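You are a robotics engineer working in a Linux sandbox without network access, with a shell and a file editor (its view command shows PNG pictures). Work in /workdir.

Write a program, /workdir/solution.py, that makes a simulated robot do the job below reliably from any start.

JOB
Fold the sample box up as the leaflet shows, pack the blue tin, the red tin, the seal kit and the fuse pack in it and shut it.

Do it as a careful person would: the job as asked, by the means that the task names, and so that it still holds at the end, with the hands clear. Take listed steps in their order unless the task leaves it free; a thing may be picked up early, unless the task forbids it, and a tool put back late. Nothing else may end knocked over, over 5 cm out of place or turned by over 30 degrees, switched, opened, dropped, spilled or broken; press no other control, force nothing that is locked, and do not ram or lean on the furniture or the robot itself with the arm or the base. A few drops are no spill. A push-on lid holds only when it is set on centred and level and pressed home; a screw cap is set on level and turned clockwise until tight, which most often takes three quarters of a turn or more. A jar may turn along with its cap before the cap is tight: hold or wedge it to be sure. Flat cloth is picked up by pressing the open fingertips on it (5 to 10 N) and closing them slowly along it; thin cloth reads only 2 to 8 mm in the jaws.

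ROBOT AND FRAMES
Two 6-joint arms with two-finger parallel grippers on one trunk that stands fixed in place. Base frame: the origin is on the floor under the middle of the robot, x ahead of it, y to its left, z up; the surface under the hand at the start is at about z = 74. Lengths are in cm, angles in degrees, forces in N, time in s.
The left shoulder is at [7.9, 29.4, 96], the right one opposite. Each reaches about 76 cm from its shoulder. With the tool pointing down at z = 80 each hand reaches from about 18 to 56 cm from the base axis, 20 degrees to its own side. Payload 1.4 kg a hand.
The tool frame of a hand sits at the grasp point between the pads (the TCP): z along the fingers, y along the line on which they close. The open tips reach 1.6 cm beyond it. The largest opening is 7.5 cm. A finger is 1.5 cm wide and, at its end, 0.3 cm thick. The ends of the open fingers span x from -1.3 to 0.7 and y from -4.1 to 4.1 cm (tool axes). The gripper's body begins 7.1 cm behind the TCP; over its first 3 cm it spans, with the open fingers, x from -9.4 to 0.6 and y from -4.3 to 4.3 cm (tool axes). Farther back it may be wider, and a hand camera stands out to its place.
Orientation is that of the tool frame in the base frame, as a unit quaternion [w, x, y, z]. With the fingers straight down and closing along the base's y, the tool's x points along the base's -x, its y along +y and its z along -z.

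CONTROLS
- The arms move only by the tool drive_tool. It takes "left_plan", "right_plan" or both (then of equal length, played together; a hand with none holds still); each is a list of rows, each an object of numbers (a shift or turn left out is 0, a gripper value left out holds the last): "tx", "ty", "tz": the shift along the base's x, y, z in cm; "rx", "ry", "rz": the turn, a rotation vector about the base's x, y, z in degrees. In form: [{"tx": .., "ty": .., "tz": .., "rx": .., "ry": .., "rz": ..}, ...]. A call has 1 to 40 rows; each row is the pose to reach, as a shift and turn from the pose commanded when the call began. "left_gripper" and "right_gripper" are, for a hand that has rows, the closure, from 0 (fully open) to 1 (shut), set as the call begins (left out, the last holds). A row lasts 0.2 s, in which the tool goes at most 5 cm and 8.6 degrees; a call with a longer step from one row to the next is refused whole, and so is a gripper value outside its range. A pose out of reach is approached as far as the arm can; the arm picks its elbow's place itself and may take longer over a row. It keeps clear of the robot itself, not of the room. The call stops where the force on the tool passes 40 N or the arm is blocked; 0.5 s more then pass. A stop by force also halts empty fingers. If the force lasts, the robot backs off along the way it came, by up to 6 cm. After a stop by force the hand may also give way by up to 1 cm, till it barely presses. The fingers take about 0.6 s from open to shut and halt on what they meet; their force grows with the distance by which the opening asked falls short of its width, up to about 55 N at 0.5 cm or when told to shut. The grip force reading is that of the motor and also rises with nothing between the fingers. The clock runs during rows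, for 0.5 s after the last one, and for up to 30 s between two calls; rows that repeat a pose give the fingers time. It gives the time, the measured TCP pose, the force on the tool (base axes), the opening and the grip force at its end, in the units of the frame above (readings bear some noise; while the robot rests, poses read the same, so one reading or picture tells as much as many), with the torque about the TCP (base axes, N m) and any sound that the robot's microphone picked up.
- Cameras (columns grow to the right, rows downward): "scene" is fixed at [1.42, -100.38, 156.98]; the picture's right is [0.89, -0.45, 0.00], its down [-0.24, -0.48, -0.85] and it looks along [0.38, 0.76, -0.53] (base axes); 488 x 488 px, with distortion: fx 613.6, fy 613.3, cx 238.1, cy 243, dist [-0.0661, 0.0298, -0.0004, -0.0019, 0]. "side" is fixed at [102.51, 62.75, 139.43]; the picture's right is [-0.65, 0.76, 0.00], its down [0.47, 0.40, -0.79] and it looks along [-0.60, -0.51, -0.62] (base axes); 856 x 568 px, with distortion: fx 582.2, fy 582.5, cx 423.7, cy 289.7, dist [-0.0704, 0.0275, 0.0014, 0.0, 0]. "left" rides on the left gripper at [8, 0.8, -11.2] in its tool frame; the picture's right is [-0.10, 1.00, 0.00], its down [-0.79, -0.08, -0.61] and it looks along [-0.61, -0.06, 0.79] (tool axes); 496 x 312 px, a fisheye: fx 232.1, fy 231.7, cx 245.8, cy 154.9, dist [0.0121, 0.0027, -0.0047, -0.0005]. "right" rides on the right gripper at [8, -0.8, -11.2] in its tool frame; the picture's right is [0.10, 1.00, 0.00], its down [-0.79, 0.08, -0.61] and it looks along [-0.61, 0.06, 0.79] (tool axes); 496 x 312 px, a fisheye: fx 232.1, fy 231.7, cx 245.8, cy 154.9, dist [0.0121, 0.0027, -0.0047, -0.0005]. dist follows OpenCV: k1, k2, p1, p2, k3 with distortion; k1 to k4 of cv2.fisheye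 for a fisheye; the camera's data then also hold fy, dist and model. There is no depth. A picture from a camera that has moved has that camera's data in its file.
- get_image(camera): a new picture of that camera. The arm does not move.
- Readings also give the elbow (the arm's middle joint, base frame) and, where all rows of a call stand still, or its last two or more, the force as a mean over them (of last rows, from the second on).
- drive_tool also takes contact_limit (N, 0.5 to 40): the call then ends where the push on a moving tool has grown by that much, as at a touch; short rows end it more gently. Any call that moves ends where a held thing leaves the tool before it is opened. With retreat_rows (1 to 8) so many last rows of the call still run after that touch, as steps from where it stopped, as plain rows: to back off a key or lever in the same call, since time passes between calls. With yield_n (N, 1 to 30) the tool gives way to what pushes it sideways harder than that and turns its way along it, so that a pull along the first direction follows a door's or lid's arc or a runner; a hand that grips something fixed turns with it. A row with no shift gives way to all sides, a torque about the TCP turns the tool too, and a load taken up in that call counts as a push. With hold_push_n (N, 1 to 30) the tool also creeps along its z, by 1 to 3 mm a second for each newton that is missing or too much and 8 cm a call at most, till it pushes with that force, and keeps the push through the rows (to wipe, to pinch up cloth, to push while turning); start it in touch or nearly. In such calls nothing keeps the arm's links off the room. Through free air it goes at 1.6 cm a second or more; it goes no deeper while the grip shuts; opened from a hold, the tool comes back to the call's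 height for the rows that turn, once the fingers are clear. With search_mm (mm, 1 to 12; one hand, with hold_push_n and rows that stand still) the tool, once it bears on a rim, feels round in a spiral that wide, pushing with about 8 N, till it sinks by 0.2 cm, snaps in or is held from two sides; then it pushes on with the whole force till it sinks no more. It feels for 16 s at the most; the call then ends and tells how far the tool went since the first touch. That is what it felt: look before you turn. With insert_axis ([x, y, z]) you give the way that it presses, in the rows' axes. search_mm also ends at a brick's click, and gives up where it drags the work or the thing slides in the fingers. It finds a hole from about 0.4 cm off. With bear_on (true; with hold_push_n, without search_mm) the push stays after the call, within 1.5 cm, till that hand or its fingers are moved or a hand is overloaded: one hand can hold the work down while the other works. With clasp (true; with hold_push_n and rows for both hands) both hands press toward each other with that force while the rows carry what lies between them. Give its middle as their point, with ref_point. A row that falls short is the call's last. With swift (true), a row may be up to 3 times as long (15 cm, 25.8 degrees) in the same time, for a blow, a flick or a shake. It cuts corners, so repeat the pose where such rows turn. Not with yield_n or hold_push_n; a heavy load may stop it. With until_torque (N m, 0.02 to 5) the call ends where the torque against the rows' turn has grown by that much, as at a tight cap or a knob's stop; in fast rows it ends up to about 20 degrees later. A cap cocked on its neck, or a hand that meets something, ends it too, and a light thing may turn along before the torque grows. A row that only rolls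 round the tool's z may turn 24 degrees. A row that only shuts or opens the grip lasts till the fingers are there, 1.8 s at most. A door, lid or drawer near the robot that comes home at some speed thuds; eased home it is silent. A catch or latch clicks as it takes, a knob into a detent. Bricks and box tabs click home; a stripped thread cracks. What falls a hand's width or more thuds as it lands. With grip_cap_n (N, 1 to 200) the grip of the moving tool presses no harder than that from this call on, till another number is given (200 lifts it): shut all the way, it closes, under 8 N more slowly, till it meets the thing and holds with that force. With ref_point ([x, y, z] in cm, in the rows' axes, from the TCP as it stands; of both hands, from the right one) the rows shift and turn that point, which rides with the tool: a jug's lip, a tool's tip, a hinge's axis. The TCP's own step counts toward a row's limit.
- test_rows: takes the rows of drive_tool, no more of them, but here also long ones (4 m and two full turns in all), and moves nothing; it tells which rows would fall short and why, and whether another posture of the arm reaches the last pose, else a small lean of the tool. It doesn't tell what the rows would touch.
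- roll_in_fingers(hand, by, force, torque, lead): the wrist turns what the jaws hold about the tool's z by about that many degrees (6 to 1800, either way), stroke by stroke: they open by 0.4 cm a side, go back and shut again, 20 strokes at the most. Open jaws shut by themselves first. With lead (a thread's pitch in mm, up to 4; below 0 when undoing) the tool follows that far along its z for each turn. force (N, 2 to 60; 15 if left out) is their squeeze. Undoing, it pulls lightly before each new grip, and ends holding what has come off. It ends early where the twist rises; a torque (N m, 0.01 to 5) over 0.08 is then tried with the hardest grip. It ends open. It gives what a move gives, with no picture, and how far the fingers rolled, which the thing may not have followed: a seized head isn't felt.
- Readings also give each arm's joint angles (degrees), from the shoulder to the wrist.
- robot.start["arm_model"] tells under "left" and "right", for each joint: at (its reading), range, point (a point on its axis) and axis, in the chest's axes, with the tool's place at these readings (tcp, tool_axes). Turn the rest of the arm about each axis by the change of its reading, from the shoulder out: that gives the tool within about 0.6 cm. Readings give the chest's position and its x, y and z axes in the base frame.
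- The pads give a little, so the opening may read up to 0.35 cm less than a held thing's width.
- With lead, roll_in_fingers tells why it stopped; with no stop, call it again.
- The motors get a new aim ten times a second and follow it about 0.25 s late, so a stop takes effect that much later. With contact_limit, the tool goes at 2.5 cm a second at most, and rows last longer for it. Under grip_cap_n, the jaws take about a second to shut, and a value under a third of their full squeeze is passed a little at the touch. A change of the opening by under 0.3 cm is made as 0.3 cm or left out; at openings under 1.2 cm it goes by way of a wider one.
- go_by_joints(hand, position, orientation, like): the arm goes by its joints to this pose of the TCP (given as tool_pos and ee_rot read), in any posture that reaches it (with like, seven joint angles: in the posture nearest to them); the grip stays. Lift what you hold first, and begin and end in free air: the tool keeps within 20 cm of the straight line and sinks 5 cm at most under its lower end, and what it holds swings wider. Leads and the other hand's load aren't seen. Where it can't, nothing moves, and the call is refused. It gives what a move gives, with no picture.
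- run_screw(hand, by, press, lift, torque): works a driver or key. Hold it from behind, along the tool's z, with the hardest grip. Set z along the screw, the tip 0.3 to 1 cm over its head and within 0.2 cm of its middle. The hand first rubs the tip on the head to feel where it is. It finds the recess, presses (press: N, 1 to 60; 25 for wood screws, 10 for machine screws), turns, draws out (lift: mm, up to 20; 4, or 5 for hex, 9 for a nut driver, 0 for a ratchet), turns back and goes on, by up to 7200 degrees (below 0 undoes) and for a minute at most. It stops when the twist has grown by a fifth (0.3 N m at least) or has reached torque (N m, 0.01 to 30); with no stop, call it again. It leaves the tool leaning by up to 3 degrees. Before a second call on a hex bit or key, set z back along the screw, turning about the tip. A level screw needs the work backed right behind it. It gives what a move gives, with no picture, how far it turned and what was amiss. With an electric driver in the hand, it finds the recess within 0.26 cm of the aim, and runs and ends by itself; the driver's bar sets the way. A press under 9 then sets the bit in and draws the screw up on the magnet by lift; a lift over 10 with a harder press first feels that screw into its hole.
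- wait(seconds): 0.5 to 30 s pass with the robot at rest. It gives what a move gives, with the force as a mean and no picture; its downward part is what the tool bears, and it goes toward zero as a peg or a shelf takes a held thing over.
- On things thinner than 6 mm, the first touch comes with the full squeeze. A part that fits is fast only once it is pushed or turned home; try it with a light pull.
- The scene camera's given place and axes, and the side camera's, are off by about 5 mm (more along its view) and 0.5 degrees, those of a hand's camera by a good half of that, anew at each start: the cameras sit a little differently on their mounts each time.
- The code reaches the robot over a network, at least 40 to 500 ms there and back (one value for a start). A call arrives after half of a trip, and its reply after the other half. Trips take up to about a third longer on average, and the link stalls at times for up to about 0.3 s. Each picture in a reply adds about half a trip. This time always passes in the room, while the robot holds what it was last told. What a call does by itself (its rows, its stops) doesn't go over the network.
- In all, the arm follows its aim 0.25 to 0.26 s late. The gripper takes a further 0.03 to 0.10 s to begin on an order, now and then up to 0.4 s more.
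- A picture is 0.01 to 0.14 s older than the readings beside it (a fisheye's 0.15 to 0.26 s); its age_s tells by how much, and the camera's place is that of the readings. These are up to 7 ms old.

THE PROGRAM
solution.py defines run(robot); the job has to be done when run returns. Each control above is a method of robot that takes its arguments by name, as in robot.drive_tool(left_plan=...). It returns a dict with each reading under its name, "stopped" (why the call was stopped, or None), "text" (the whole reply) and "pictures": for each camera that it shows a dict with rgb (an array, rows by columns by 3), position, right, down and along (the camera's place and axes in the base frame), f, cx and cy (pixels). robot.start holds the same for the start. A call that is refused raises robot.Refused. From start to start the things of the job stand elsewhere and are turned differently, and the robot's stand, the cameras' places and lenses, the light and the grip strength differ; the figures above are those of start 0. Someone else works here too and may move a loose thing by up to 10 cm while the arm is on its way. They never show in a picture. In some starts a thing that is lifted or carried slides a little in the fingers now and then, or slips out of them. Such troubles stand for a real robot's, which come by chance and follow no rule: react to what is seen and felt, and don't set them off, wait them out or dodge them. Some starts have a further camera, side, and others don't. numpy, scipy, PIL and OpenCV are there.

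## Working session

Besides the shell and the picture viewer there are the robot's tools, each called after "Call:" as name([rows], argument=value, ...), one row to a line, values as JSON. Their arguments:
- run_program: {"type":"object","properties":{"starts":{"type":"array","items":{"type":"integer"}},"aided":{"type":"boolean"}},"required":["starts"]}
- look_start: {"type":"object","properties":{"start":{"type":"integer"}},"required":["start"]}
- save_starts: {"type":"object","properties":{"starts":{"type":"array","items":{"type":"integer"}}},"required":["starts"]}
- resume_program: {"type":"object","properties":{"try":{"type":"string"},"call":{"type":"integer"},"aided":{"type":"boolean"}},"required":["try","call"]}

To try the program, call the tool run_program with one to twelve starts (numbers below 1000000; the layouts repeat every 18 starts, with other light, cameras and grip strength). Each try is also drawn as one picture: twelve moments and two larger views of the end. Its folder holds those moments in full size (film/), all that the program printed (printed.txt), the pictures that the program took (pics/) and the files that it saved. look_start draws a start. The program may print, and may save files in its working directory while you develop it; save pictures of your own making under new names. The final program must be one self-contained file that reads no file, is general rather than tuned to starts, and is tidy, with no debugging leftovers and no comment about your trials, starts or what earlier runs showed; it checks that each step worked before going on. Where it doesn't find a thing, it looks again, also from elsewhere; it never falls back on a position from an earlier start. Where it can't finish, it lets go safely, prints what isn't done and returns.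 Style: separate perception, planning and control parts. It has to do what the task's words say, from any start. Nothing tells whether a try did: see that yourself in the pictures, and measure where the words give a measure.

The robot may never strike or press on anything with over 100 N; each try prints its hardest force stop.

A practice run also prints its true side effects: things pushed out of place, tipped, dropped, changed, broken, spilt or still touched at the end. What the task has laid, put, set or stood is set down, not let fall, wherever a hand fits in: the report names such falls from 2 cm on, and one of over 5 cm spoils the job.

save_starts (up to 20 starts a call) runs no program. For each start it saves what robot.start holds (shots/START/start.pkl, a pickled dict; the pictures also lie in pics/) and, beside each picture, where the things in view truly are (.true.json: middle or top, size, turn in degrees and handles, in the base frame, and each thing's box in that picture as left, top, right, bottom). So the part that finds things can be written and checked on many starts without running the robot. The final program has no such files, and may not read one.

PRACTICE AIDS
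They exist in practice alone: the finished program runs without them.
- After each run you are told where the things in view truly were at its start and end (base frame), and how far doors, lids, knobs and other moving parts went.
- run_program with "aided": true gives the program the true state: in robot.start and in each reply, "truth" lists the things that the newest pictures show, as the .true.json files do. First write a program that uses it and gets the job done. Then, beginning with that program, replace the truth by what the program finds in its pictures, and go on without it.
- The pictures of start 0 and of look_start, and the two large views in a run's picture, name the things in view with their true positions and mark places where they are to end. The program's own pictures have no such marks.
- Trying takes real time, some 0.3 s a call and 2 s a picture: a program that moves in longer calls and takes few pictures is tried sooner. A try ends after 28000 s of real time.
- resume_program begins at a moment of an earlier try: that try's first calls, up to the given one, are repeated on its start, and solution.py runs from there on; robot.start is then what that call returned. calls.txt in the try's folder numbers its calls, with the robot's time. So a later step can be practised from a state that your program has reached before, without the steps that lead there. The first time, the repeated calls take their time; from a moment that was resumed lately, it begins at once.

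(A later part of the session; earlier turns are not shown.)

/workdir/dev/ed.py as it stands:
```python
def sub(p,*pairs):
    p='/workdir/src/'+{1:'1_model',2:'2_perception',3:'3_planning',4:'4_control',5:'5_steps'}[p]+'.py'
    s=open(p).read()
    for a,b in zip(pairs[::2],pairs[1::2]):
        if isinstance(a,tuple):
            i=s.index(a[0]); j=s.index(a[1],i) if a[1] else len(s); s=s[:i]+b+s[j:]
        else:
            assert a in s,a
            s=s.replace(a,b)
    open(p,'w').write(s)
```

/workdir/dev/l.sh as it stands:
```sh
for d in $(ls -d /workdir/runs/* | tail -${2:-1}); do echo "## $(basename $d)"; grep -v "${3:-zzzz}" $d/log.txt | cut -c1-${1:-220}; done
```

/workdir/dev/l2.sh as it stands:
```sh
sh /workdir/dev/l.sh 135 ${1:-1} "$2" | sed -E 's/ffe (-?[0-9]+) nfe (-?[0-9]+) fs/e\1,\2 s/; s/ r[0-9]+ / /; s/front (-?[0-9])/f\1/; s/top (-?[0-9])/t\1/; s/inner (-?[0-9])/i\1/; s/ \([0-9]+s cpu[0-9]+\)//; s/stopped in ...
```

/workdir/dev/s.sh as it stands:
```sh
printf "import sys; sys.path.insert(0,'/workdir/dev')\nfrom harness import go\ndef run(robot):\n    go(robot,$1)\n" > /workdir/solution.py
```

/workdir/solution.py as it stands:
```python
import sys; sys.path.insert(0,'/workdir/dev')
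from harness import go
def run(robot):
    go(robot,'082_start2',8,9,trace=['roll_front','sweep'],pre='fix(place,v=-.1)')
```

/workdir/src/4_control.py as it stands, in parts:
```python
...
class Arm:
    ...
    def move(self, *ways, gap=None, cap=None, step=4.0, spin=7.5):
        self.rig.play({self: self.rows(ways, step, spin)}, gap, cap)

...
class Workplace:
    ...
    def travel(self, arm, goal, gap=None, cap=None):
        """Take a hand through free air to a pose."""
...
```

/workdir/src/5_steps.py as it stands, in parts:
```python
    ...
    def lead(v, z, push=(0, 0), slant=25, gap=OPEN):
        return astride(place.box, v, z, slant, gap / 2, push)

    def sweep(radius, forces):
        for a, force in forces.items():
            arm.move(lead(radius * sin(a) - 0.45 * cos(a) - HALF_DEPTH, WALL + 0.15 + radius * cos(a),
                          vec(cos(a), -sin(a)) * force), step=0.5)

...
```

Call:
resume_program(try="082_start2", call=328, aided=true)

```text
start 2: the program ran to its end; ended at 582 s after 28 calls; force stops 0; side effects: none; picture: runs/092_start2/film.png
truly, at the start (base frame, cm): sample box middle [44.0, -8.6, 74.1], turned -5.0 degrees; blue tin middle [42.9, -35.8, 74.9], turned 127.0 degrees; sample box inside top [44.0, -8.4, 74.3], turned -5.0 degrees; red tin middle [52.6, -48.8, 74.9], turned -90.0 degrees; seal kit middle [70.3, 23.3, 74.9], turned 12.0 degrees; fuse pack middle [45.9, 37.9, 74.9], turned 54.0 degrees; sample box left front ear middle [31.0, -19.3, 74.1], turned to -0.0 degrees (shut 90.0, open 0.0); sample box front wall middle [43.0, -20.2, 74.1], turned to -0.0 degrees (shut 90.0, open 0.0); sample box wall top middle [42.8, -22.9, 74.1], turned to -0.0 degrees (shut 90.0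, open 0.0); sample box inner wall middle [42.6, -25.7, 74.1], turned to 0.0 degrees (shut 90.0, open 0.0); sample box left side middle [31.9, -7.6, 74.1], turned to 0.0 degrees (shut 90.0, open 0.0); sample box right front ear middle [55.1, -21.3, 74.1], turned to -0.0 degrees (shut 90.0, open 0.0); sample box left back ear middle [32.9, 4.0, 74.1], turned to 0.0 degrees (shut 90.0, open 0.0); sample box right side middle [56.1, -9.6, 74.1], turned to 0.0 degrees (shut 90.0, open 0.0); sample box back wall middle [45.0, 3.0, 74.1], turned to -0.0 degrees (shut 90.0, open 0.0); sample box lid flap middle [46.8, 24.7, 74.1], turned to 0.0 degrees (shut 90.0, open 0.0)
truly, at the end (base frame, cm): sample box middle [35.3, -3.6, 74.2], turned -5.0 degrees; blue tin middle [42.9, -35.8, 74.9], turned 127.0 degrees; sample box inside top [35.3, -3.4, 74.3], turned -5.0 degrees; red tin middle [52.6, -48.8, 74.9], turned -90.0 degrees; seal kit middle [70.3, 23.3, 74.9], turned 12.0 degrees; fuse pack middle [48.1, 38.7, 74.9], turned 54.0 degrees; sample box wall top middle [34.5, -12.4, 79.1], turned to 81.2 degrees (shut 90.0, open 0.0); sample box inner wall middle [34.5, -12.0, 76.7], turned to 97.8 degrees (shut 90.0, open 0.0); sample box front wall middle [34.5, -12.7, 76.6], turned to 89.5 degrees (shut 90.0, open 0.0); sample box left front ear middle [27.8, -11.8, 76.7], turned to 89.6 degrees (shut 90.0, open 0.0); sample box right front ear middle [41.2, -13.0, 76.6], turned to 89.6 degrees (shut 90.0, open 0.0); sample box left back ear middle [29.2, 6.1, 76.6], turned to 83.7 degrees (shut 90.0, open 0.0); sample box right back ear middle [43.0, 4.9, 76.6], turned to 83.5 degrees (shut 90.0, open 0.0); sample box back wall middle [36.4, 8.0, 74.1], turned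 to -0.0 degrees (shut 90.0, open 0.0); sample box left side middle [25.7, -2.7, 76.6], turned to 88.9 degrees (shut 90.0, open 0.0); sample box right side middle [44.9, -4.4, 76.6], turned to 89.8 degrees (shut 90.0, open 0.0)
truly, parts that move: sample box left front ear turns from 90 (shut) to 0 (open) degrees: -0 at the start, -0 to 115.2 on the way, 89.6 at the end; sample box front wall turns from 90 (shut) to 0 (open) degrees: -0 at the start, -0 to 91.5 on the way, 89.5 at the end; sample box wall top turns from 90 (shut) to 0 (open) degrees: -0 at the start, -0 to 96.9 on the way, 81.2 at the end; sample box inner wall turns from 90 (shut) to 0 (open) degrees: 0 at the start, 0 to 102.2 on the way, 97.8 at the end; sample box left side turns from 90 (shut) to 0 (open) degrees: 0 at the start, 0 to 90.1 on the way, 88.9 at the end; sample box right front ear turns from 90 (shut) to 0 (open) degrees: -0 at the start, -0 to 104.2 on the way, 89.6 at the end; sample box left back ear turns from 90 (shut) to 0 (open) degrees: 0 at the start, 0 to 83.7 on the way, 83.7 at the end; sample box right side turns from 90 (shut) to 0 (open) degrees: 0 at the start, 0 to 90.1 on the way, 89.8 at the end
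```

```bash
cd /workdir; sh dev/l2.sh 1 zzz | tail -16
```

```text
 336 L1655 r [-1.9 -11.1 3.9] d[0.1 0.1 -0.4] F[1 6 -11] g7.50 f91 t60 i28 e103,114 s 84
 337 L1655 r [-1.8 -11.1 3.9] d[0.1 -0 -0.2] F[1 4 -13] g7.50 f91 t61 i28 e103,114 s 84
 338 L1664 r [-2.2 -12.9 6 ] d[-0.2 -0 -0.4] F[1 0 1] g7.50 f76 t36 i17 e87,88 s 84
 339 L1655 r [-2.2 -11.9 6.1] d[-0.3 -0.4 -0.2] F[2 2 -1] g7.50 f81 t36 i17 e88,88 s 84
 340 L1655 r [-2.3 -10.5 5.5] d[-0.3 -0.2 -0 ] F[4 4 -1] g7.50 f89 t42 i18 e91,90 s 84
 341 L1655 r [-2.2 -9.9 4.2] d[-0.3 -0.3 -0.1] F[0 2 -4] g7.50 f91 t59 i26 e95,93 s 85
 342 L1655 r [-2.1 -10 2.6] d[-0.2 -0.7 -0.6] F[1 0 -6] g7.50 f91 t87 i30 e94,94 s 89
 343 L1667 r [-2.2 -8.8 2.3] d[-0.2 -0.7 -0.8] F[2 0 -3] g5.57 f88 t97 i34 e90,90 s 90
 344 L1667 r [-2 -7.9 1.5] d[-0.1 -0.1 -0.8] F[-3 -3 -2] g4.88 f88 t97 i38 e90,90 s 90
 345 L1667 r [-2 -7.6 0.4] d[-0.1 -0 -0.7] F[2 0 -3] g4.14 f88 t97 i40 e90,90 s 90
 346 L1668 r [-1.9 -8.4 0.4] d[0 0.3 -0.7] F[2 -2 3] g2.67 f89 t97 i62 e90,90 s 90
 347 L1669 r [-2 -8.5 0.4] d[-0.1 0.2 -0.7] F[1 4 -3] g2.23 f89 t87 i77 e90,90 s 90
 348 L1670 r [-2 -9.2 0.4] d[-0.1 -0.4 -0.7] F[0 1 0] g0.85 f90 t78 i102 e90,90 s 90
== ck9 n348 t567 roll the front wall over (35.3,-3.5,-5) f90 t78 i102 fs 90 ffe 90 fbe 84 ns 89 nfe 90 nbe 84
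 TEXT 351 571.4 ['heard: click, click']
== ck10 n356 t582 lock the tabs (35.3,-3.6,-5) f90 t81 i98 fs 90 ffe 90 fbe 84 ns 89 nfe 90 nbe 84
```

```bash
cd /workdir && cat > /tmp/e.py <<'EOF'
import sys; sys.path.insert(0,'/workdir/dev')
from ed import sub
sub(5,("    place.travel(arm, lead(-18, 8), OPEN)","    for v, z, push, slant, gap in"),
'''    if place.box['top'] + place.box['inner'] < 65:
        place.travel(arm, lead(-18, 8), OPEN)
        arm.move(lead(-13, 6), lead(-10, 6.7, (3, 0)), step=1.5)
        sweep(1.6, {0: 4, 15: 7, 30: 10, 45: 14, 60: 15, 70: 15})
        arm.move(lead(-9, 6.9), lead(-9.6, 7.9), step=0.7)
        sweep(3.1, {25: 0, 50: 2, 75: 5, 95: 8})
    else:
        place.travel(arm, lead(-12, 8, slant=50, gap=5.6), 5.6)
        arm.move(lead(-5.9, 7.5, (4, 0), 50, 5.6), lead(-5, 5.5, (3, -4), 30, 5.6), step=1)
''')
EOF
python3 /tmp/e.py; sh dev/s.sh "retry=2,trace=['fold_ear','roll_front']"
```

```text
(no output)
```

Call:
run_program(starts=[4,0,8,12], aided=true)

```text
start 4: the program ran to its end; ended at 502 s after 323 calls; force stops 1, the hardest at 40 N; side effects: none; picture: runs/093_start4/film.png
truly, at the start (base frame, cm): sample box middle [40.9, 2.1, 74.1], turned 169.0 degrees; blue tin middle [56.0, -26.7, 74.9], turned 159.0 degrees; sample box inside top [40.8, 2.0, 74.3], turned 169.0 degrees; red tin middle [28.3, -38.5, 74.9], turned 125.0 degrees; seal kit middle [50.0, 26.9, 74.9], turned 166.0 degrees; fuse pack middle [29.4, 35.8, 74.9], turned 44.0 degrees; sample box right lid wing middle [25.5, -18.3, 74.1], turned to 0.0 degrees (shut 90.0, open 0.0); sample box lid middle [36.5, -20.2, 74.1], turned to 0.0 degrees (shut 90.0, open 0.0); sample box right front ear middle [31.2, 16.0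, 74.1], turned to -0.0 degrees (shut 90.0, open 0.0); sample box right back ear middle [26.8, -6.9, 74.1], turned to 0.0 degrees (shut 90.0, open 0.0); sample box back wall middle [38.6, -9.3, 74.1], turned to -0.0 degrees (shut 90.0, open 0.0); sample box right side middle [29.0, 4.5, 74.1], turned to 0.0 degrees (shut 90.0, open 0.0); sample box lid flap middle [34.4, -30.6, 74.1], turned to 0.0 degrees (shut 90.0, open 0.0); sample box front wall middle [43.1, 13.6, 74.1], turned to -0.0 degrees (shut 90.0, open 0.0); sample box wall top middle [43.6, 16.3, 74.1], turned to -0.0 degrees (shut 90.0, open 0.0); sample box inner wall middle [44.2, 19.0, 74.1], turned to 0.0 degrees (shut 90.0, open 0.0)
truly, at the end (base frame, cm): sample box middle [35.2, 3.9, 74.2], turned -175.0 degrees; blue tin middle [51.8, -35.5, 74.9], turned 148.0 degrees; sample box inside top [35.3, 3.7, 74.3], turned -175.0 degrees; red tin middle [28.3, -38.5, 74.9], turned 125.0 degrees; seal kit middle [50.6, 31.4, 74.9], turned 171.0 degrees; fuse pack middle [29.4, 35.8, 74.9], turned 44.0 degrees; sample box lid flap middle [38.0, -29.4, 74.2], turned to 0.1 degrees (shut 90.0, open 0.0); sample box inner wall middle [33.8, 21.0, 74.2], turned to 0.0 degrees (shut 90.0, open 0.0); sample box right lid wing middle [26.1, -20.0, 74.2], turned to 0.1 degrees (shut 90.0, open 0.0); sample box wall top middle [34.1, 18.3, 74.2], turned to 0.0 degrees (shut 90.0, open 0.0); sample box lid middle [37.1, -18.8, 74.1], turned to 1.1 degrees (shut 90.0, open 0.0); sample box right front ear middle [23.9, 14.7, 76.5], turned to -10.6 degrees (shut 90.0, open 0.0); sample box front wall middle [34.3, 15.5, 74.2], turned to 0.5 degrees (shut 90.0, open 0.0); sample box left front ear middle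 [44.4, 16.4, 76.5], turned to -4.5 degrees (shut 90.0, open 0.0); sample box left lid wing middle [48.2, -18.2, 74.2], turned to 0.1 degrees (shut 90.0, open 0.0); sample box right back ear middle [25.9, -8.4, 76.6], turned to -10.6 degrees (shut 90.0, open 0.0)
truly, parts that move: sample box right lid wing turns from 90 (shut) to 0 (open) degrees: 0 at the start, 0 to 0.1 on the way, 0.1 at the end; sample box lid turns from 90 (shut) to 0 (open) degrees: 0 at the start, -0.1 to 1.2 on the way, 1.1 at the end; sample box right front ear turns from 90 (shut) to 0 (open) degrees: -0 at the start, -31 to -0 on the way, -10.6 at the end; sample box right back ear turns from 90 (shut) to 0 (open) degrees: 0 at the start, -30.9 to 0 on the way, -10.6 at the end; sample box back wall turns from 90 (shut) to 0 (open) degrees: -0 at the start, -1.5 to 0.8 on the way, -1.3 at the end; sample box right side turns from 90 (shut) to 0 (open) degrees: 0 at the start, 0 to 147.6 on the way, 85.2 at the end; sample box lid flap turns from 90 (shut) to 0 (open) degrees: 0 at the start, 0 to 0.1 on the way, 0.1 at the end; sample box front wall turns from 90 (shut) to 0 (open) degrees: -0 at the start, -0 to 0.5 on the way, 0.5 at the end
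fold the front ears in: the far front ear is not between the fingers
fold the front ears in: the far front ear is not between the fingers
FAIL fold the front ears in

start 0: the program ran to its end; ended at 727 s after 464 calls; force stops 0; side effects: none; picture: runs/093_start0/film.png
truly, at the start (base frame, cm): sample box middle [46.0, 0.4, 74.1], turned 6.0 degrees; blue tin middle [54.4, -24.9, 74.9], turned -44.0 degrees; sample box inside top [46.0, 0.5, 74.3], turned 6.0 degrees; red tin middle [54.4, -38.9, 74.9], turned 2.0 degrees; seal kit middle [34.7, 40.5, 74.9], turned 44.0 degrees; fuse pack middle [63.2, 46.7, 74.9], turned -28.0 degrees; sample box left front ear middle [35.1, -12.5, 74.1], turned to -0.0 degrees (shut 90.0, open 0.0); sample box left lid wing middle [32.7, 22.2, 74.1], turned to 0.0 degrees (shut 90.0, open 0.0); sample box left side middle [34.0, -0.8, 74.1], turned to 0.0 degrees (shut 90.0, open 0.0); sample box left back ear middle [32.8, 10.7, 74.1], turned to 0.0 degrees (shut 90.0, open 0.0); sample box lid middle [43.8, 23.0, 74.1], turned to 0.0 degrees (shut 90.0, open 0.0); sample box back wall middle [44.9, 11.9, 74.1], turned to -0.0 degrees (shut 90.0, open 0.0); sample box front wall middle [47.2, -11.2, 74.1], turned to -0.0 degrees (shut 90.0, open 0.0); sample box wall top middle [47.4, -14.0, 74.1], turned to -0.0 degrees (shut 90.0, open 0.0); sample box lid flap middle [42.7, 33.6, 74.1], turned to 0.0 degrees (shut 90.0, open 0.0); sample box inner wall middle [47.7, -16.7, 74.1], turned to 0.0 degrees (shut 90.0, open 0.0)
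truly, at the end (base frame, cm): sample box middle [35.4, -3.1, 74.2], turned -5.0 degrees; blue tin middle [54.4, -24.9, 74.9], turned -44.0 degrees; sample box inside top [35.4, -3.0, 74.3], turned -5.0 degrees; red tin middle [54.4, -38.9, 74.9], turned 2.0 degrees; seal kit middle [34.0, 44.2, 74.9], turned 50.0 degrees; fuse pack middle [63.2, 46.7, 74.9], turned -28.0 degrees; sample box lid flap middle [38.4, 30.1, 74.2], turned to 0.0 degrees (shut 90.0, open 0.0); sample box inner wall middle [33.8, -20.2, 74.2], turned to -0.0 degrees (shut 90.0, open 0.0); sample box left lid wing middle [26.4, 20.8, 74.2], turned to 0.1 degrees (shut 90.0, open 0.0); sample box wall top middle [34.0, -17.5, 74.2], turned to -0.0 degrees (shut 90.0, open 0.0); sample box lid middle [37.4, 19.5, 74.1], turned to 0.0 degrees (shut 90.0, open 0.0); sample box right front ear middle [44.5, -15.8, 76.5], turned to -0.2 degrees (shut 90.0, open 0.0); sample box front wall middle [34.3, -14.7, 74.2], turned to 0.1 degrees (shut 90.0, open 0.0); sample box left front ear middle [23.1, -13.3, 76.6], turned to -32.9 degrees (shut 90.0, open 0.0); sample box right lid wing middle [48.5, 18.8, 74.2], turned to 0.9 degrees (shut 90.0, open 0.0); sample box left back ear middle [25.3, 9.0, 76.6], turned to -33.0 degrees (shut 90.0, open 0.0)
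truly, parts that move: sample box left front ear turns from 90 (shut) to 0 (open) degrees: -0 at the start, -66.7 to -0 on the way, -32.9 at the end; sample box left lid wing turns from 90 (shut) to 0 (open) degrees: 0 at the start, 0 to 0.1 on the way, 0.1 at the end; sample box left side turns from 90 (shut) to 0 (open) degrees: 0 at the start, 0 to 157.3 on the way, 90.3 at the end; sample box left back ear turns from 90 (shut) to 0 (open) degrees: 0 at the start, -66.6 to 0 on the way, -33 at the end; sample box lid turns from 90 (shut) to 0 (open) degrees: 0 at the start, -0.1 to 0.2 on the way, 0 at the end; sample box back wall turns from 90 (shut) to 0 (open) degrees: -0 at the start, -0 to 2.4 on the way, -0 at the end; sample box front wall turns from 90 (shut) to 0 (open) degrees: -0 at the start, -0 to 1.6 on the way, 0.1 at the end; sample box wall top turns from 90 (shut) to 0 (open) degrees: -0 at the start, -0 to -0 on the way, -0 at the end
raise the far side: the far side does not stay up
raise the far side: the far side does not stay up
FAIL raise the far side

start 8: the program ran to its end; ended at 840 s after 429 calls; force stops 2, the hardest at 40 N; side effects: none; picture: runs/093_start8/film.png
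truly, at the start (base frame, cm): sample box middle [36.0, -8.8, 74.1], turned -2.0 degrees; blue tin middle [41.6, -39.4, 74.9], turned -21.0 degrees; sample box inside top [36.0, -8.6, 74.3], turned -2.0 degrees; red tin middle [25.1, -39.5, 74.9], turned -125.0 degrees; seal kit middle [55.2, 25.8, 74.9], turned -145.0 degrees; fuse pack middle [23.4, 33.8, 74.9], turned 161.0 degrees; sample box wall top middle [35.6, -23.2, 74.1], turned to -0.0 degrees (shut 90.0, open 0.0); sample box front wall middle [35.7, -20.4, 74.1], turned to -0.0 degrees (shut 90.0, open 0.0); sample box inner wall middle [35.5, -26.0, 74.1], turned to 0.0 degrees (shut 90.0, open 0.0); sample box left front ear middle [23.6, -20.2, 74.1], turned to -0.0 degrees (shut 90.0, open 0.0); sample box right front ear middle [47.8, -20.9, 74.1], turned to -0.0 degrees (shut 90.0, open 0.0); sample box left side middle [23.9, -8.4, 74.1], turned to 0.0 degrees (shut 90.0, open 0.0); sample box right side middle [48.1, -9.2, 74.1], turned to 0.0 degrees (shut 90.0, open 0.0); sample box lid flap middle [37.1, 24.5, 74.1], turned to 0.0 degrees (shut 90.0, open 0.0); sample box back wall middle [36.4, 2.8, 74.1], turned to -0.0 degrees (shut 90.0, open 0.0); sample box left back ear middle [24.3, 3.1, 74.1], turned to 0.0 degrees (shut 90.0, open 0.0)
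truly, at the end (base frame, cm): sample box middle [35.2, 0.8, 74.2], turned -7.0 degrees; blue tin middle [41.6, -39.4, 74.9], turned -21.0 degrees; sample box inside top [35.2, 1.0, 74.3], turned -7.0 degrees; red tin middle [25.1, -39.5, 74.9], turned -125.0 degrees; seal kit middle [51.5, 38.6, 74.9], turned -129.0 degrees; fuse pack middle [23.3, 34.2, 74.9], turned 165.0 degrees; sample box lid flap middle [39.0, 34.0, 74.2], turned to 0.1 degrees (shut 90.0, open 0.0); sample box lid middle [37.8, 23.4, 74.1], turned to -0.0 degrees (shut 90.0, open 0.0); sample box inner wall middle [33.3, -15.5, 77.4], turned to 8.1 degrees (shut 90.0, open 0.0); sample box left lid wing middle [26.8, 25.0, 74.2], turned to 0.2 degrees (shut 90.0, open 0.0); sample box wall top middle [33.6, -13.2, 75.9], turned to 6.4 degrees (shut 90.0, open 0.0); sample box right lid wing middle [48.9, 22.4, 74.2], turned to 0.1 degrees (shut 90.0, open 0.0); sample box left back ear middle [29.2, 10.6, 76.7], turned to 84.8 degrees (shut 90.0, open 0.0); sample box back wall middle [36.5, 12.4, 74.2], turned to -0.0 degrees (shut 90.0, open 0.0); sample box front wall middle [33.9, -10.6, 75.0], turned to 18.9 degrees (shut 90.0, open 0.0); sample box right back ear middle [43.8, 9.0, 77.2], turned to 84.4 degrees (shut 90.0, open 0.0)
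truly, parts that move: sample box wall top turns from 90 (shut) to 0 (open) degrees: -0 at the start, -0 to 17.5 on the way, 6.4 at the end; sample box front wall turns from 90 (shut) to 0 (open) degrees: -0 at the start, -4.1 to 39.6 on the way, 18.9 at the end; sample box inner wall turns from 90 (shut) to 0 (open) degrees: 0 at the start, 0 to 19.7 on the way, 8.1 at the end; sample box left front ear turns from 90 (shut) to 0 (open) degrees: -0 at the start, -33 to 162.3 on the way, 84.9 at the end; sample box right front ear turns from 90 (shut) to 0 (open) degrees: -0 at the start, -50.5 to 143.2 on the way, 70.9 at the end; sample box left side turns from 90 (shut) to 0 (open) degrees: 0 at the start, 0 to 148.1 on the way, 87.3 at the end; sample box right side turns from 90 (shut) to 0 (open) degrees: 0 at the start, 0 to 151.5 on the way, 76 at the end; sample box lid flap turns from 90 (shut) to 0 (open) degrees: 0 at the start, 0 to 0.1 on the way, 0.1 at the end
raise the near side: a move was cut short (out of reach)
fold the front ears in: a move was cut short (out of reach)
raise the front wall: a move was cut short (stopped in row 6 (right hand): the force on the tool passed its limit at 40 N (the readings are from after the stop); the commanded pose is now the measured one)
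raise the front wall: the front wall does not stay up
FAIL raise the front wall

start 12: the program ran to its end; ended at 571 s after 339 calls; force stops 0; side effects: none; picture: runs/093_start12/film.png
truly, at the start (base frame, cm): sample box middle [45.6, -13.4, 74.1], turned 23.0 degrees; blue tin middle [73.0, -28.5, 74.9], turned 109.0 degrees; sample box inside top [45.5, -13.3, 74.3], turned 23.0 degrees; red tin middle [39.8, -39.3, 74.9], turned -60.0 degrees; seal kit middle [51.8, 20.1, 74.9], turned -116.0 degrees; fuse pack middle [53.0, 39.2, 74.9], turned 139.0 degrees; sample box left side middle [34.4, -18.2, 74.1], turned to 0.0 degrees (shut 90.0, open 0.0); sample box left front ear middle [39.0, -29.0, 74.1], turned to -0.0 degrees (shut 90.0, open 0.0); sample box left back ear middle [30.0, -7.5, 74.1], turned to 0.0 degrees (shut 90.0, open 0.0); sample box front wall middle [50.1, -24.2, 74.1], turned to -0.0 degrees (shut 90.0, open 0.0); sample box wall top middle [51.2, -26.7, 74.1], turned to -0.0 degrees (shut 90.0, open 0.0); sample box back wall middle [41.1, -2.7, 74.1], turned to -0.0 degrees (shut 90.0, open 0.0); sample box inner wall middle [52.3, -29.3, 74.1], turned to 0.0 degrees (shut 90.0, open 0.0); sample box left lid wing middle [26.4, 3.5, 74.1], turned to 0.0 degrees (shut 90.0, open 0.0); sample box right side middle [56.8, -8.7, 74.1], turned to 0.0 degrees (shut 90.0, open 0.0); sample box right front ear middle [61.3, -19.6, 74.1], turned to -0.0 degrees (shut 90.0, open 0.0)
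truly, at the end (base frame, cm): sample box middle [34.5, -3.2, 74.2], turned -6.0 degrees; blue tin middle [73.0, -28.5, 74.9], turned 109.0 degrees; sample box inside top [34.5, -3.0, 74.3], turned -6.0 degrees; red tin middle [39.8, -39.3, 74.9], turned -60.0 degrees; seal kit middle [41.4, 44.5, 74.9], turned -82.0 degrees; fuse pack middle [53.0, 39.2, 74.9], turned 139.0 degrees; sample box lid flap middle [38.2, 30.0, 74.2], turned to 0.1 degrees (shut 90.0, open 0.0); sample box inner wall middle [32.6, -20.2, 74.2], turned to -0.0 degrees (shut 90.0, open 0.0); sample box left lid wing middle [26.0, 21.0, 74.2], turned to 0.1 degrees (shut 90.0, open 0.0); sample box lid middle [37.0, 19.4, 74.1], turned to 0.8 degrees (shut 90.0, open 0.0); sample box wall top middle [32.9, -17.5, 74.2], turned to -0.0 degrees (shut 90.0, open 0.0); sample box front wall middle [33.2, -14.7, 74.2], turned to 0.2 degrees (shut 90.0, open 0.0); sample box right front ear middle [40.3, -13.1, 76.7], turned to 81.9 degrees (shut 90.0, open 0.0); sample box left front ear middle [21.9, -13.4, 76.2], turned to -22.1 degrees (shut 90.0, open 0.0); sample box right lid wing middle [48.1, 18.5, 74.2], turned to 0.1 degrees (shut 90.0, open 0.0); sample box left back ear middle [24.3, 9.3, 76.2], turned to -25.7 degrees (shut 90.0, open 0.0)
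truly, parts that move: sample box left side turns from 90 (shut) to 0 (open) degrees: 0 at the start, 0 to 153.1 on the way, 72.9 at the end; sample box left front ear turns from 90 (shut) to 0 (open) degrees: -0 at the start, -53.1 to -0 on the way, -22.1 at the end; sample box left back ear turns from 90 (shut) to 0 (open) degrees: 0 at the start, -53 to 0 on the way, -25.7 at the end; sample box front wall turns from 90 (shut) to 0 (open) degrees: -0 at the start, -0 to 0.2 on the way, 0.2 at the end; sample box wall top turns from 90 (shut) to 0 (open) degrees: -0 at the start, -0 to -0 on the way, -0 at the end; sample box back wall turns from 90 (shut) to 0 (open) degrees: -0 at the start, -1.1 to 0.1 on the way, -1.1 at the end; sample box inner wall turns from 90 (shut) to 0 (open) degrees: 0 at the start, 0 to 0 on the way, -0 at the end; sample box left lid wing turns from 90 (shut) to 0 (open) degrees: 0 at the start, 0 to 0.1 on the way, 0.1 at the end
fold the front ears in: a move was cut short (out of reach)
fold the front ears in: the near front ear is not between the fingers
FAIL fold the front ears in
```

```bash
cd /workdir; sh dev/l2.sh 4 " L1\| look\| close\| set\| calib\|^ \[" | cut -c1-130
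```

```text
## 093_start0
== ck1 n48 t61 find the box (46.0,0.4,6) 
== ck2 n62 t74 find the things (46.0,0.4,6) 
 pick seal kit ('left', 224, 0, 4.5)
== ck3 n75 t96 make room (46.0,0.4,6) 
 TEXT 133 193.4 ['(right hand): the held thing left the tool
== ck4 n155 t225 raise the near side (40.0,-3.9,0) ns 91 nfe -33 nbe -33
PRINT 304 raise the far side: the far side does not stay up (35.8,-3.5,-4) f1 fs 20 fw 1 ns 91 nfe -33 nbe -33
 right r [12.2 -5.6 6.5] d[1.2 0 -1.7] F[1 0 3] g7.50 x 36
 left l [-0.7 21.7 12.9] d[0.2 0.2 -0.1] F[0 0 0] g0.04 x 36
PRINT 455 raise the far side: the far side does not stay up (35.4,-3.1,-5) fs 75 fw 1 ns 90 nfe -33 nbe -33
 right r [10 -5.8 6.4] d[1.3 -0.2 -1.8] F[1 0 2] g7.50 x 35
 left l [-0.8 21.3 12.9] d[-0 0.2 -0.1] F[0 0 1] g0.02 x 35
FAIL 4 raise the far side n 460 Trouble('gave up') (35.4,-3.1,-5) fs 75 fw 1 ns 90 nfe -33 nbe -33
[]
## 093_start12
== ck1 n47 t65 find the box (45.6,-13.4,23) 
== ck2 n61 t80 find the things (45.6,-13.4,23) 
 pick seal kit ('left', 243, 0, 4.48)
== ck3 n76 t111 make room (45.6,-13.4,23) 
== ck4 n157 t253 raise the near side (43.1,-3.7,4) ns 90 nfe -26 nbe -26
 TEXT 215 362.3 ['(right hand): the held thing left the tool
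 TEXT 218 367.1 ['(right hand): the held thing left the tool
 TEXT 219 368.9 ['(right hand): the held thing left the tool
 TEXT 233 393.5 ['(right hand): the held thing left the tool
 TEXT 234 394.7 ['(right hand): the held thing left the tool
== ck5 n274 t461 raise the far side (34.6,-3.2,-6) fs 87 ffe -12 fbe -12 ns 89 nfe -26 nbe -26
 TEXT 299 505.3 ['right SHORT: row 2 (row 2: joint 6 at its end (1 is at the shoulder); short by 0.9 cm and 4.0 degrees)']
PRINT 299 fold the front ears in: a move was cut short (out of reach) (34.5,-3.2,-6) back -1 lid 1 fs 87 ffe 82 fbe -12 ns 89 nfe 
 right r [-10 -12.5 6.4] d[0 0 0] F[-2 -3 0] g5.04 x 34
 left l [-0.6 16.8 0.4] d[-0.7 0.6 0.1] F[0 -1 -19] g0.00 x 34
PRINT 326 fold the front ears in: the near front ear is not between the fingers (34.5,-3.2,-6) back -1 lid 1 fs 87 ffe 82 fbe -12 
 right r [-10 -13.1 2.9] d[-0.1 -0.3 -0 ] F[0 0 -1] g0.00 x 34
 left l [-0.4 16.5 0.4] d[-0.5 0.6 0.1] F[1 -1 -17] g0.00 x 34
FAIL 5 fold the front ears in n 335 Trouble('gave up') (34.5,-3.2,-6) back -1 lid 1 fs 87 ffe 82 fbe -12 ns 73 nfe -22 nbe -26
[]
## 093_start4
== ck1 n47 t65 find the box (40.9,2.1,169) 
== ck2 n61 t79 find the things (40.9,2.1,169) 
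 pick blue tin ('right', 285, 0, 5.4)
 pick seal kit ('left', 165, 0, 4.51)
== ck3 n91 t133 make room (40.9,2.1,169) 
 TEXT 147 227.5 ['(left hand): the held thing left the tool
 TEXT 159 246.3 ['(left hand): the force on the tool passed its limit at 40 N (the readings are from after the stop); 
== ck4 n180 t277 raise the near side (39.1,4.5,-179) ns 86 nfe -11 nbe -11
== ck5 n272 t431 raise the far side (35.1,3.7,-175) fs 83 ffe -2 fbe -2 ns 85 nfe -11 nbe -11
PRINT 286 fold the front ears in: the far front ear is not between the fingers (35.1,3.7,-175) fs 83 ffe -2 fbe -2 ns 85 nfe -11 n
 right r [-0.3 16.8 0.4] d[-0.4 0.6 0.1] F[2 -2 -17] g0.02 x 35
 left l [10.1 -14.7 2.3] d[0.3 -0.4 -0.6] F[3 2 0] g2.11 x 35
PRINT 311 fold the front ears in: the far front ear is not between the fingers (35.2,3.8,-175) back -1 lid 1 fs 83 ffe -3 fbe -2 n
 right r [-0.6 17.3 0.4] d[-0.5 0.7 0.1] F[1 0 -17] g0.00 x 35
 left l [10.2 -14.5 2.2] d[0.3 -0.5 -0.7] F[-4 -2 1] g2.52 x 35
FAIL 5 fold the front ears in n 319 Trouble('gave up') (35.2,3.9,-175) back -1 lid 1 fs 83 ffe -4 fbe -2 ns 85 nfe -11 nbe -11
[]
## 093_start8
== ck1 n48 t78 find the box (36.0,-8.8,-2) 
== ck2 n62 t96 find the things (36.0,-8.8,-2) 
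 pick seal kit ('left', 214, 14, 4.52)
== ck3 n77 t130 make room (36.0,-8.8,-2) 
 TEXT 122 221.9 ["right SHORT: row 5 (row 5: the arm would meet the robot's body; short by 0.8 cm and 1.0 degrees)"]
PRINT 122 raise the near side: a move was cut short (out of reach) (39.2,-4.9,-1) ns 31
 right r [-18 -6.8 5.8] d[0 0 0] F[1 -1 0] g7.49 x 39
 left l [0.1 23.1 12.8] d[0.2 0.2 -0.2] F[0 0 0] g0.00 x 39
== ck4 n177 t328 raise the near side (39.0,-4.1,0) ns 87 nfe -12 nbe -11
 TEXT 225 434.5 ['(right hand): the force on the tool passed its limit at 40 N (the readings are from after the stop);
== ck5 n259 t500 raise the far side (33.8,-2.7,-7) fs 88 ffe -26 fbe -26 ns 86 nfe -12 nbe -11
 TEXT 284 552.6 ['right SHORT: row 2 (row 2: joint 6 at its end (1 is at the shoulder); short by 1.2 cm and 1.0 degrees)']
PRINT 284 fold the front ears in: a move was cut short (out of reach) (32.8,-2.3,-12) f1 back -1 lid 1 fs 87 ffe 77 fbe -26 ns 86 
 right r [-8.1 -12.7 5.9] d[0 0 0] F[0 1 -2] g5.05 x 33
 left l [0.1 16.8 0.4] d[-0.1 0.9 0.1] F[1 0 -17] g0.00 x 33
== ck6 n328 t641 fold the front ears in (34.6,-3.9,-6) fs 89 ffe 59 fbe -26 ns 87 nfe 86 nbe -11
== ck7 n359 t708 fold the back ears in (34.6,-3.9,-6) f-1 fs 89 ffe 59 fbe 85 ns 88 nfe 86 nbe 86
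 TEXT 385 759.2 ['(right hand): the force on the tool passed its limit at 40 N (the readings are from after the stop);
PRINT 385 raise the front wall: a move was cut short ((right hand): the force on the tool passed its limit at 40 N (th
 right r [-0.9 -18.1 2.6] d[0 0 0] F[0 0 0] g7.49 x 34
 left l [0.6 4.5 1 ] d[0.1 0.2 0.7] F[-2 2 -1] g0.00 x 34
PRINT 418 raise the front wall: the front wall does not stay up (35.2,0.8,-7) f19 t6 i8 fs 76 ffe 71 fbe 84 ns 87 nfe 85 n
 right r [-1.4 -21.4 10.4] d[-0.3 0.2 -0.2] F[0 0 1] g7.49 x 35
 left l [0.4 0 1 ] d[0.1 0.8 0.7] F[1 -1 -1] g0.00 x 35
FAIL 7 raise the front wall n 425 Trouble('gave up') (35.2,0.8,-7) f19 t6 i8 fs 76 ffe 71 fbe 84 ns 87 nfe 85 nbe 85
[]
```

```bash
cd /workdir; wc -l src/*.py; ls dev runs | tail -60; cat src/1_model.py
```

```text
  238 src/1_model.py
  394 src/2_perception.py
  390 src/3_planning.py
  204 src/4_control.py
  736 src/5_steps.py
 1962 total
040_start6
041_start6
042_start6
043_start6
044_start6
045_start6
046_start6
047_start6
048_start6
049_start6
050_start6
051_start6
052_start6
053_start6
054_start6
055_start6
056_start6
057_start6
058_start6
059_start6
060_start6
061_start6
062_start6
063_start6
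064_start6
065_start6
066_start6
067_start6
068_start6
069_start6
070_start0
071_start6
072_start6
073_start6
074_start6
075_start6
076_start6
077_start6
078_start6
079_start6
080_start6
081_start6
082_start0
082_start2
082_start4
082_start8
083_start2
084_start6
085_start2
086_start6
087_start2
088_start6
089_start2
090_start6
091_start2
092_start2
093_start0
093_start12
093_start4
093_start8
"""Fold the sample box as its leaflet shows, pack the four things in it and shut it.

Parts: geometry and models, perception, planning, control, and the steps of the job.
Lengths are in cm, angles in degrees, forces in N and torques in N m.
"""
import copy
import re
from collections import namedtuple

import cv2
import numpy as np
from scipy.optimize import least_squares
from scipy.spatial import cKDTree
from scipy.spatial.transform import Rotation


class Trouble(Exception):
    """A step cannot be finished."""


# =============================================================================
# Geometry
# =============================================================================

TABLE = 74.0
X, Y, Z = np.eye(3)
NONE = np.zeros(3)


def vec(*parts):
    return np.array(parts, float)


def norm(a):
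    return np.linalg.norm(a, axis=-1)


def unit(a):
    return np.asarray(a, float) / (norm(a)[..., None] + 1e-12)


def sin(degrees):
    return np.sin(np.radians(degrees))


def cos(degrees):
    return np.cos(np.radians(degrees))


def atan(y, x):
    return np.degrees(np.arctan2(y, x))


def wrap(degrees):
    return (degrees + 180) % 360 - 180


def turn(vector):
    """Rotation matrix of a rotation vector."""
    return cv2.Rodrigues(np.radians(np.asarray(vector, float)))[0]


def turn_of(matrix):
    """Rotation vector of a rotation matrix."""
    return np.degrees(Rotation.from_matrix(matrix).as_rotvec())


def lean(degrees, toward):
    """The direction that points down, leaning toward a level direction."""
    return unit(toward) * sin(degrees) - Z * cos(degrees)


def along_outline(outline, step):
    """Points along a closed outline, at most step apart, with the outline's direction at each."""
    points, directions = [], []
    for a, b in zip(outline, np.roll(outline, -1, 0)):
        count = int(np.ceil(norm(b - a) / step))
        points += [a + (b - a) * i / count for i in range(count)]
        directions += [unit(b - a)] * count
    return np.array(points), np.array(directions)


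# =============================================================================
# Models of the box and of the things that go in it
# =============================================================================
# Box axes: the origin lies on the table under the middle of the base, U points away from
# the robot and V toward the lid. The blank is symmetric, so one whose lid lies to the right
# is the mirror image of one whose lid lies to the left.

U, V = X, Y
CARD = 0.3
HALF_WIDTH, HALF_DEPTH, WALL = 9.65, 9.15, 4.92
EAR_CREASE, WING_CREASE, LID = 8.82, 9.2, 17.29
FRONT_RIDGE = -8.85
SIDES = {'far': 1, 'near': -1}
ENDS = {'front': -1, 'back': 1}

Panel = namedtuple('Panel', 'parent crease outward outline')


def _panels():
    def panel(parent, crease, outward, outline):
        return Panel(parent, vec(*crease, CARD / 2), outward, np.array([(u, v, CARD / 2) for u, v in outline]))

    def middle(parent, outward, v, half):
        return panel(parent, (0, v), outward, half + [(-u, w) for u, w in half[::-1]])

    panels = {
        'base': middle(None, V, 0, [(9.65, -9.15), (9.65, 9.15)]),
        'front': middle('base', -V, -9.15, [(9.65, -14.07), (9.65, -9.15)]),
        'top': middle('front', -V, -14.07, [(9.4, -14.74), (9.4, -14.07)]),
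        'inner': middle('top', -V, -14.74, [(3.6, -19.55), (3.65, -19.85), (6.9, -19.85), (6.95, -19.55),
                                            (9.05, -19.55), (9.35, -14.74)]),
        'back': middle('base', V, 9.15, [(9.65, 9.15), (9.65, 14.07)]),
        'lid': middle('back', V, 14.07, [(9.2, 14.07), (9.2, 31.36)]),
        'flap': middle('lid', V, 31.36, [(8.65, 31.36), (7.55, 35.35)])}
    for side, sign in SIDES.items():
        for name, parent, (u0, v0), outward, outline in (
                ('side', 'base', (9.65, 0), U * sign, [(9.65, -8.82), (14.58, -8.82), (14.58, 8.82), (9.65, 8.82)]),
                ('front ear', side + ' side', (0, -8.82), -V,
                 [(9.95, -14.9), (13.3, -14.9), (14.4, -12.9), (14.4, -8.82), (9.95, -8.82)]),
                ('back ear', side + ' side', (0, 8.82), V,
                 [(9.95, 8.82), (14.4, 8.82), (14.4, 12.5), (13.4, 14.45), (9.95, 14.45)]),
                ('wing', 'lid', (9.2, 0), U * sign,
                 [(9.2, 14.6), (10.4, 15.25), (11.8, 16.7), (13.3, 19.05), (13.3, 29.0), (9.2, 30.6)])):
            panels[f'{side} {name}'] = panel(parent, (u0 * sign, v0), outward, [(u * sign, v) for u, v in outline])
    return panels


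PANELS = _panels()
CREASES = list(PANELS)[1:]


def _surface(outline):
    grid = np.mgrid[-14:15:2, -19:36:2].reshape(2, -1).T
    inside = [(u, v, CARD / 2) for u, v in grid.tolist() if cv2.pointPolygonTest(np.float32(outline[:, :2]), (u, v), False) > 0]
    return np.vstack([along_outline(outline, 1.5)[0], np.reshape(inside, (-1, 3))])


class Box(dict):
    """Place of the box (x, y, yaw), its tilt about the foot of the front wall and the angle of each crease."""

    RIMS = [along_outline(panel.outline, 2.5)[0] for panel in PANELS.values()]
    SURFACES = [_surface(panel.outline) for panel in PANELS.values()]

    @classmethod
    def flat(cls, x, y, yaw):
        return cls(dict.fromkeys(CREASES, 0.0), x=x, y=y, yaw=wrap(yaw), tilt=0.0)

    def but(self, changes=(), **more):
        box = Box(self)
        box.update(changes, **more)
        return box

    @property
    def mirror(self):
        return 1 if abs(wrap(self['yaw'])) < 90 else -1

    def placed(self, x, y, yaw):
        """This box at a place that is given for a lid lying to the left."""
        yaw = yaw if self.mirror > 0 else 180 - yaw
        return self.but(x=x, y=y * self.mirror, yaw=self['yaw'] + wrap(yaw - self['yaw']))

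    def frame(self):
        """Axes and origin of the box in the base frame."""
        level = turn(Z * self['yaw']) * [self.mirror, 1, 1]
        axes = level @ turn(U * self['tilt'])
        return axes, vec(self['x'], self['y'], TABLE) + (level - axes) @ (-V * (HALF_DEPTH + CARD / 2))

    def world(self, point):
        axes, origin = self.frame()
        return origin + np.asarray(point) @ axes.T

    def local(self, point):
        axes, origin = self.frame()
        return (point - origin) @ axes

    def panel_frames(self):
        """For each panel, the turn and the shift that take it from the flat blank to where it is."""
        frames = {'base': self.frame()}
        for name in CREASES:
            panel = PANELS[name]
            axes, origin = frames[panel.parent]
            out, c, s = panel.outward, cos(self[name]), sin(self[name])
            fold = np.eye(3) + (c - 1) * (np.outer(out, out) + np.outer(Z, Z)) + s * (np.outer(Z, out) - np.outer(out, Z))
            frames[name] = axes @ fold, origin + axes @ (panel.crease - fold @ panel.crease)
        return list(frames.values())

    def outlines(self):
        return [rim @ axes.T + origin for rim, (axes, origin) in zip(self.RIMS, self.panel_frames())]

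    def surface(self):
        return np.vstack([points @ axes.T + origin for points, (axes, origin) in zip(self.SURFACES, self.panel_frames())])

    def distance(self, other):
        """How far the base or the lid would have to move to lie as in the other box."""
        return max(norm(self.world(V * v) - other.world(V * v)) for v in (-12, 22))


Kind = namedtuple('Kind', 'length width round')
THING_HEIGHT = 1.8
THINGS = {'blue tin': Kind(5.5, 5.5, True), 'red tin': Kind(5.5, 5.5, True),
          'seal kit': Kind(7.0, 4.6, False), 'fuse pack': Kind(6.2, 4.0, False)}


class Thing(dict):
    """Place of a tin or a pack: name, x, y, yaw of its length, and z of its foot."""

    def but(self, changes=(), **more):
        thing = Thing(self)
        thing.update(changes, **more)
        return thing

    @property
    def kind(self):
        return THINGS[self['name']]

    @property
    def foot(self):
        return vec(self['x'], self['y'], self['z'])

    @property
    def in_tray(self):
        return self['z'] > TABLE

    @property
    def radius(self):
        return (self.kind.length if self.kind.round else np.hypot(self.kind.length, self.kind.width)) / 2

    def corners(self):
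        if self.kind.round:
            ring = [(cos(a), sin(a), 0) for a in range(0, 360, 20)]
        else:
            ring = [(1, 1, 0), (1, -1, 0), (-1, -1, 0), (-1, 1, 0)]
        ring = np.array(ring) * vec(self.kind.length / 2, self.kind.width / 2, 0) @ turn(Z * self['yaw']).T
        return np.vstack([ring, ring + Z * THING_HEIGHT]) + self.foot
```

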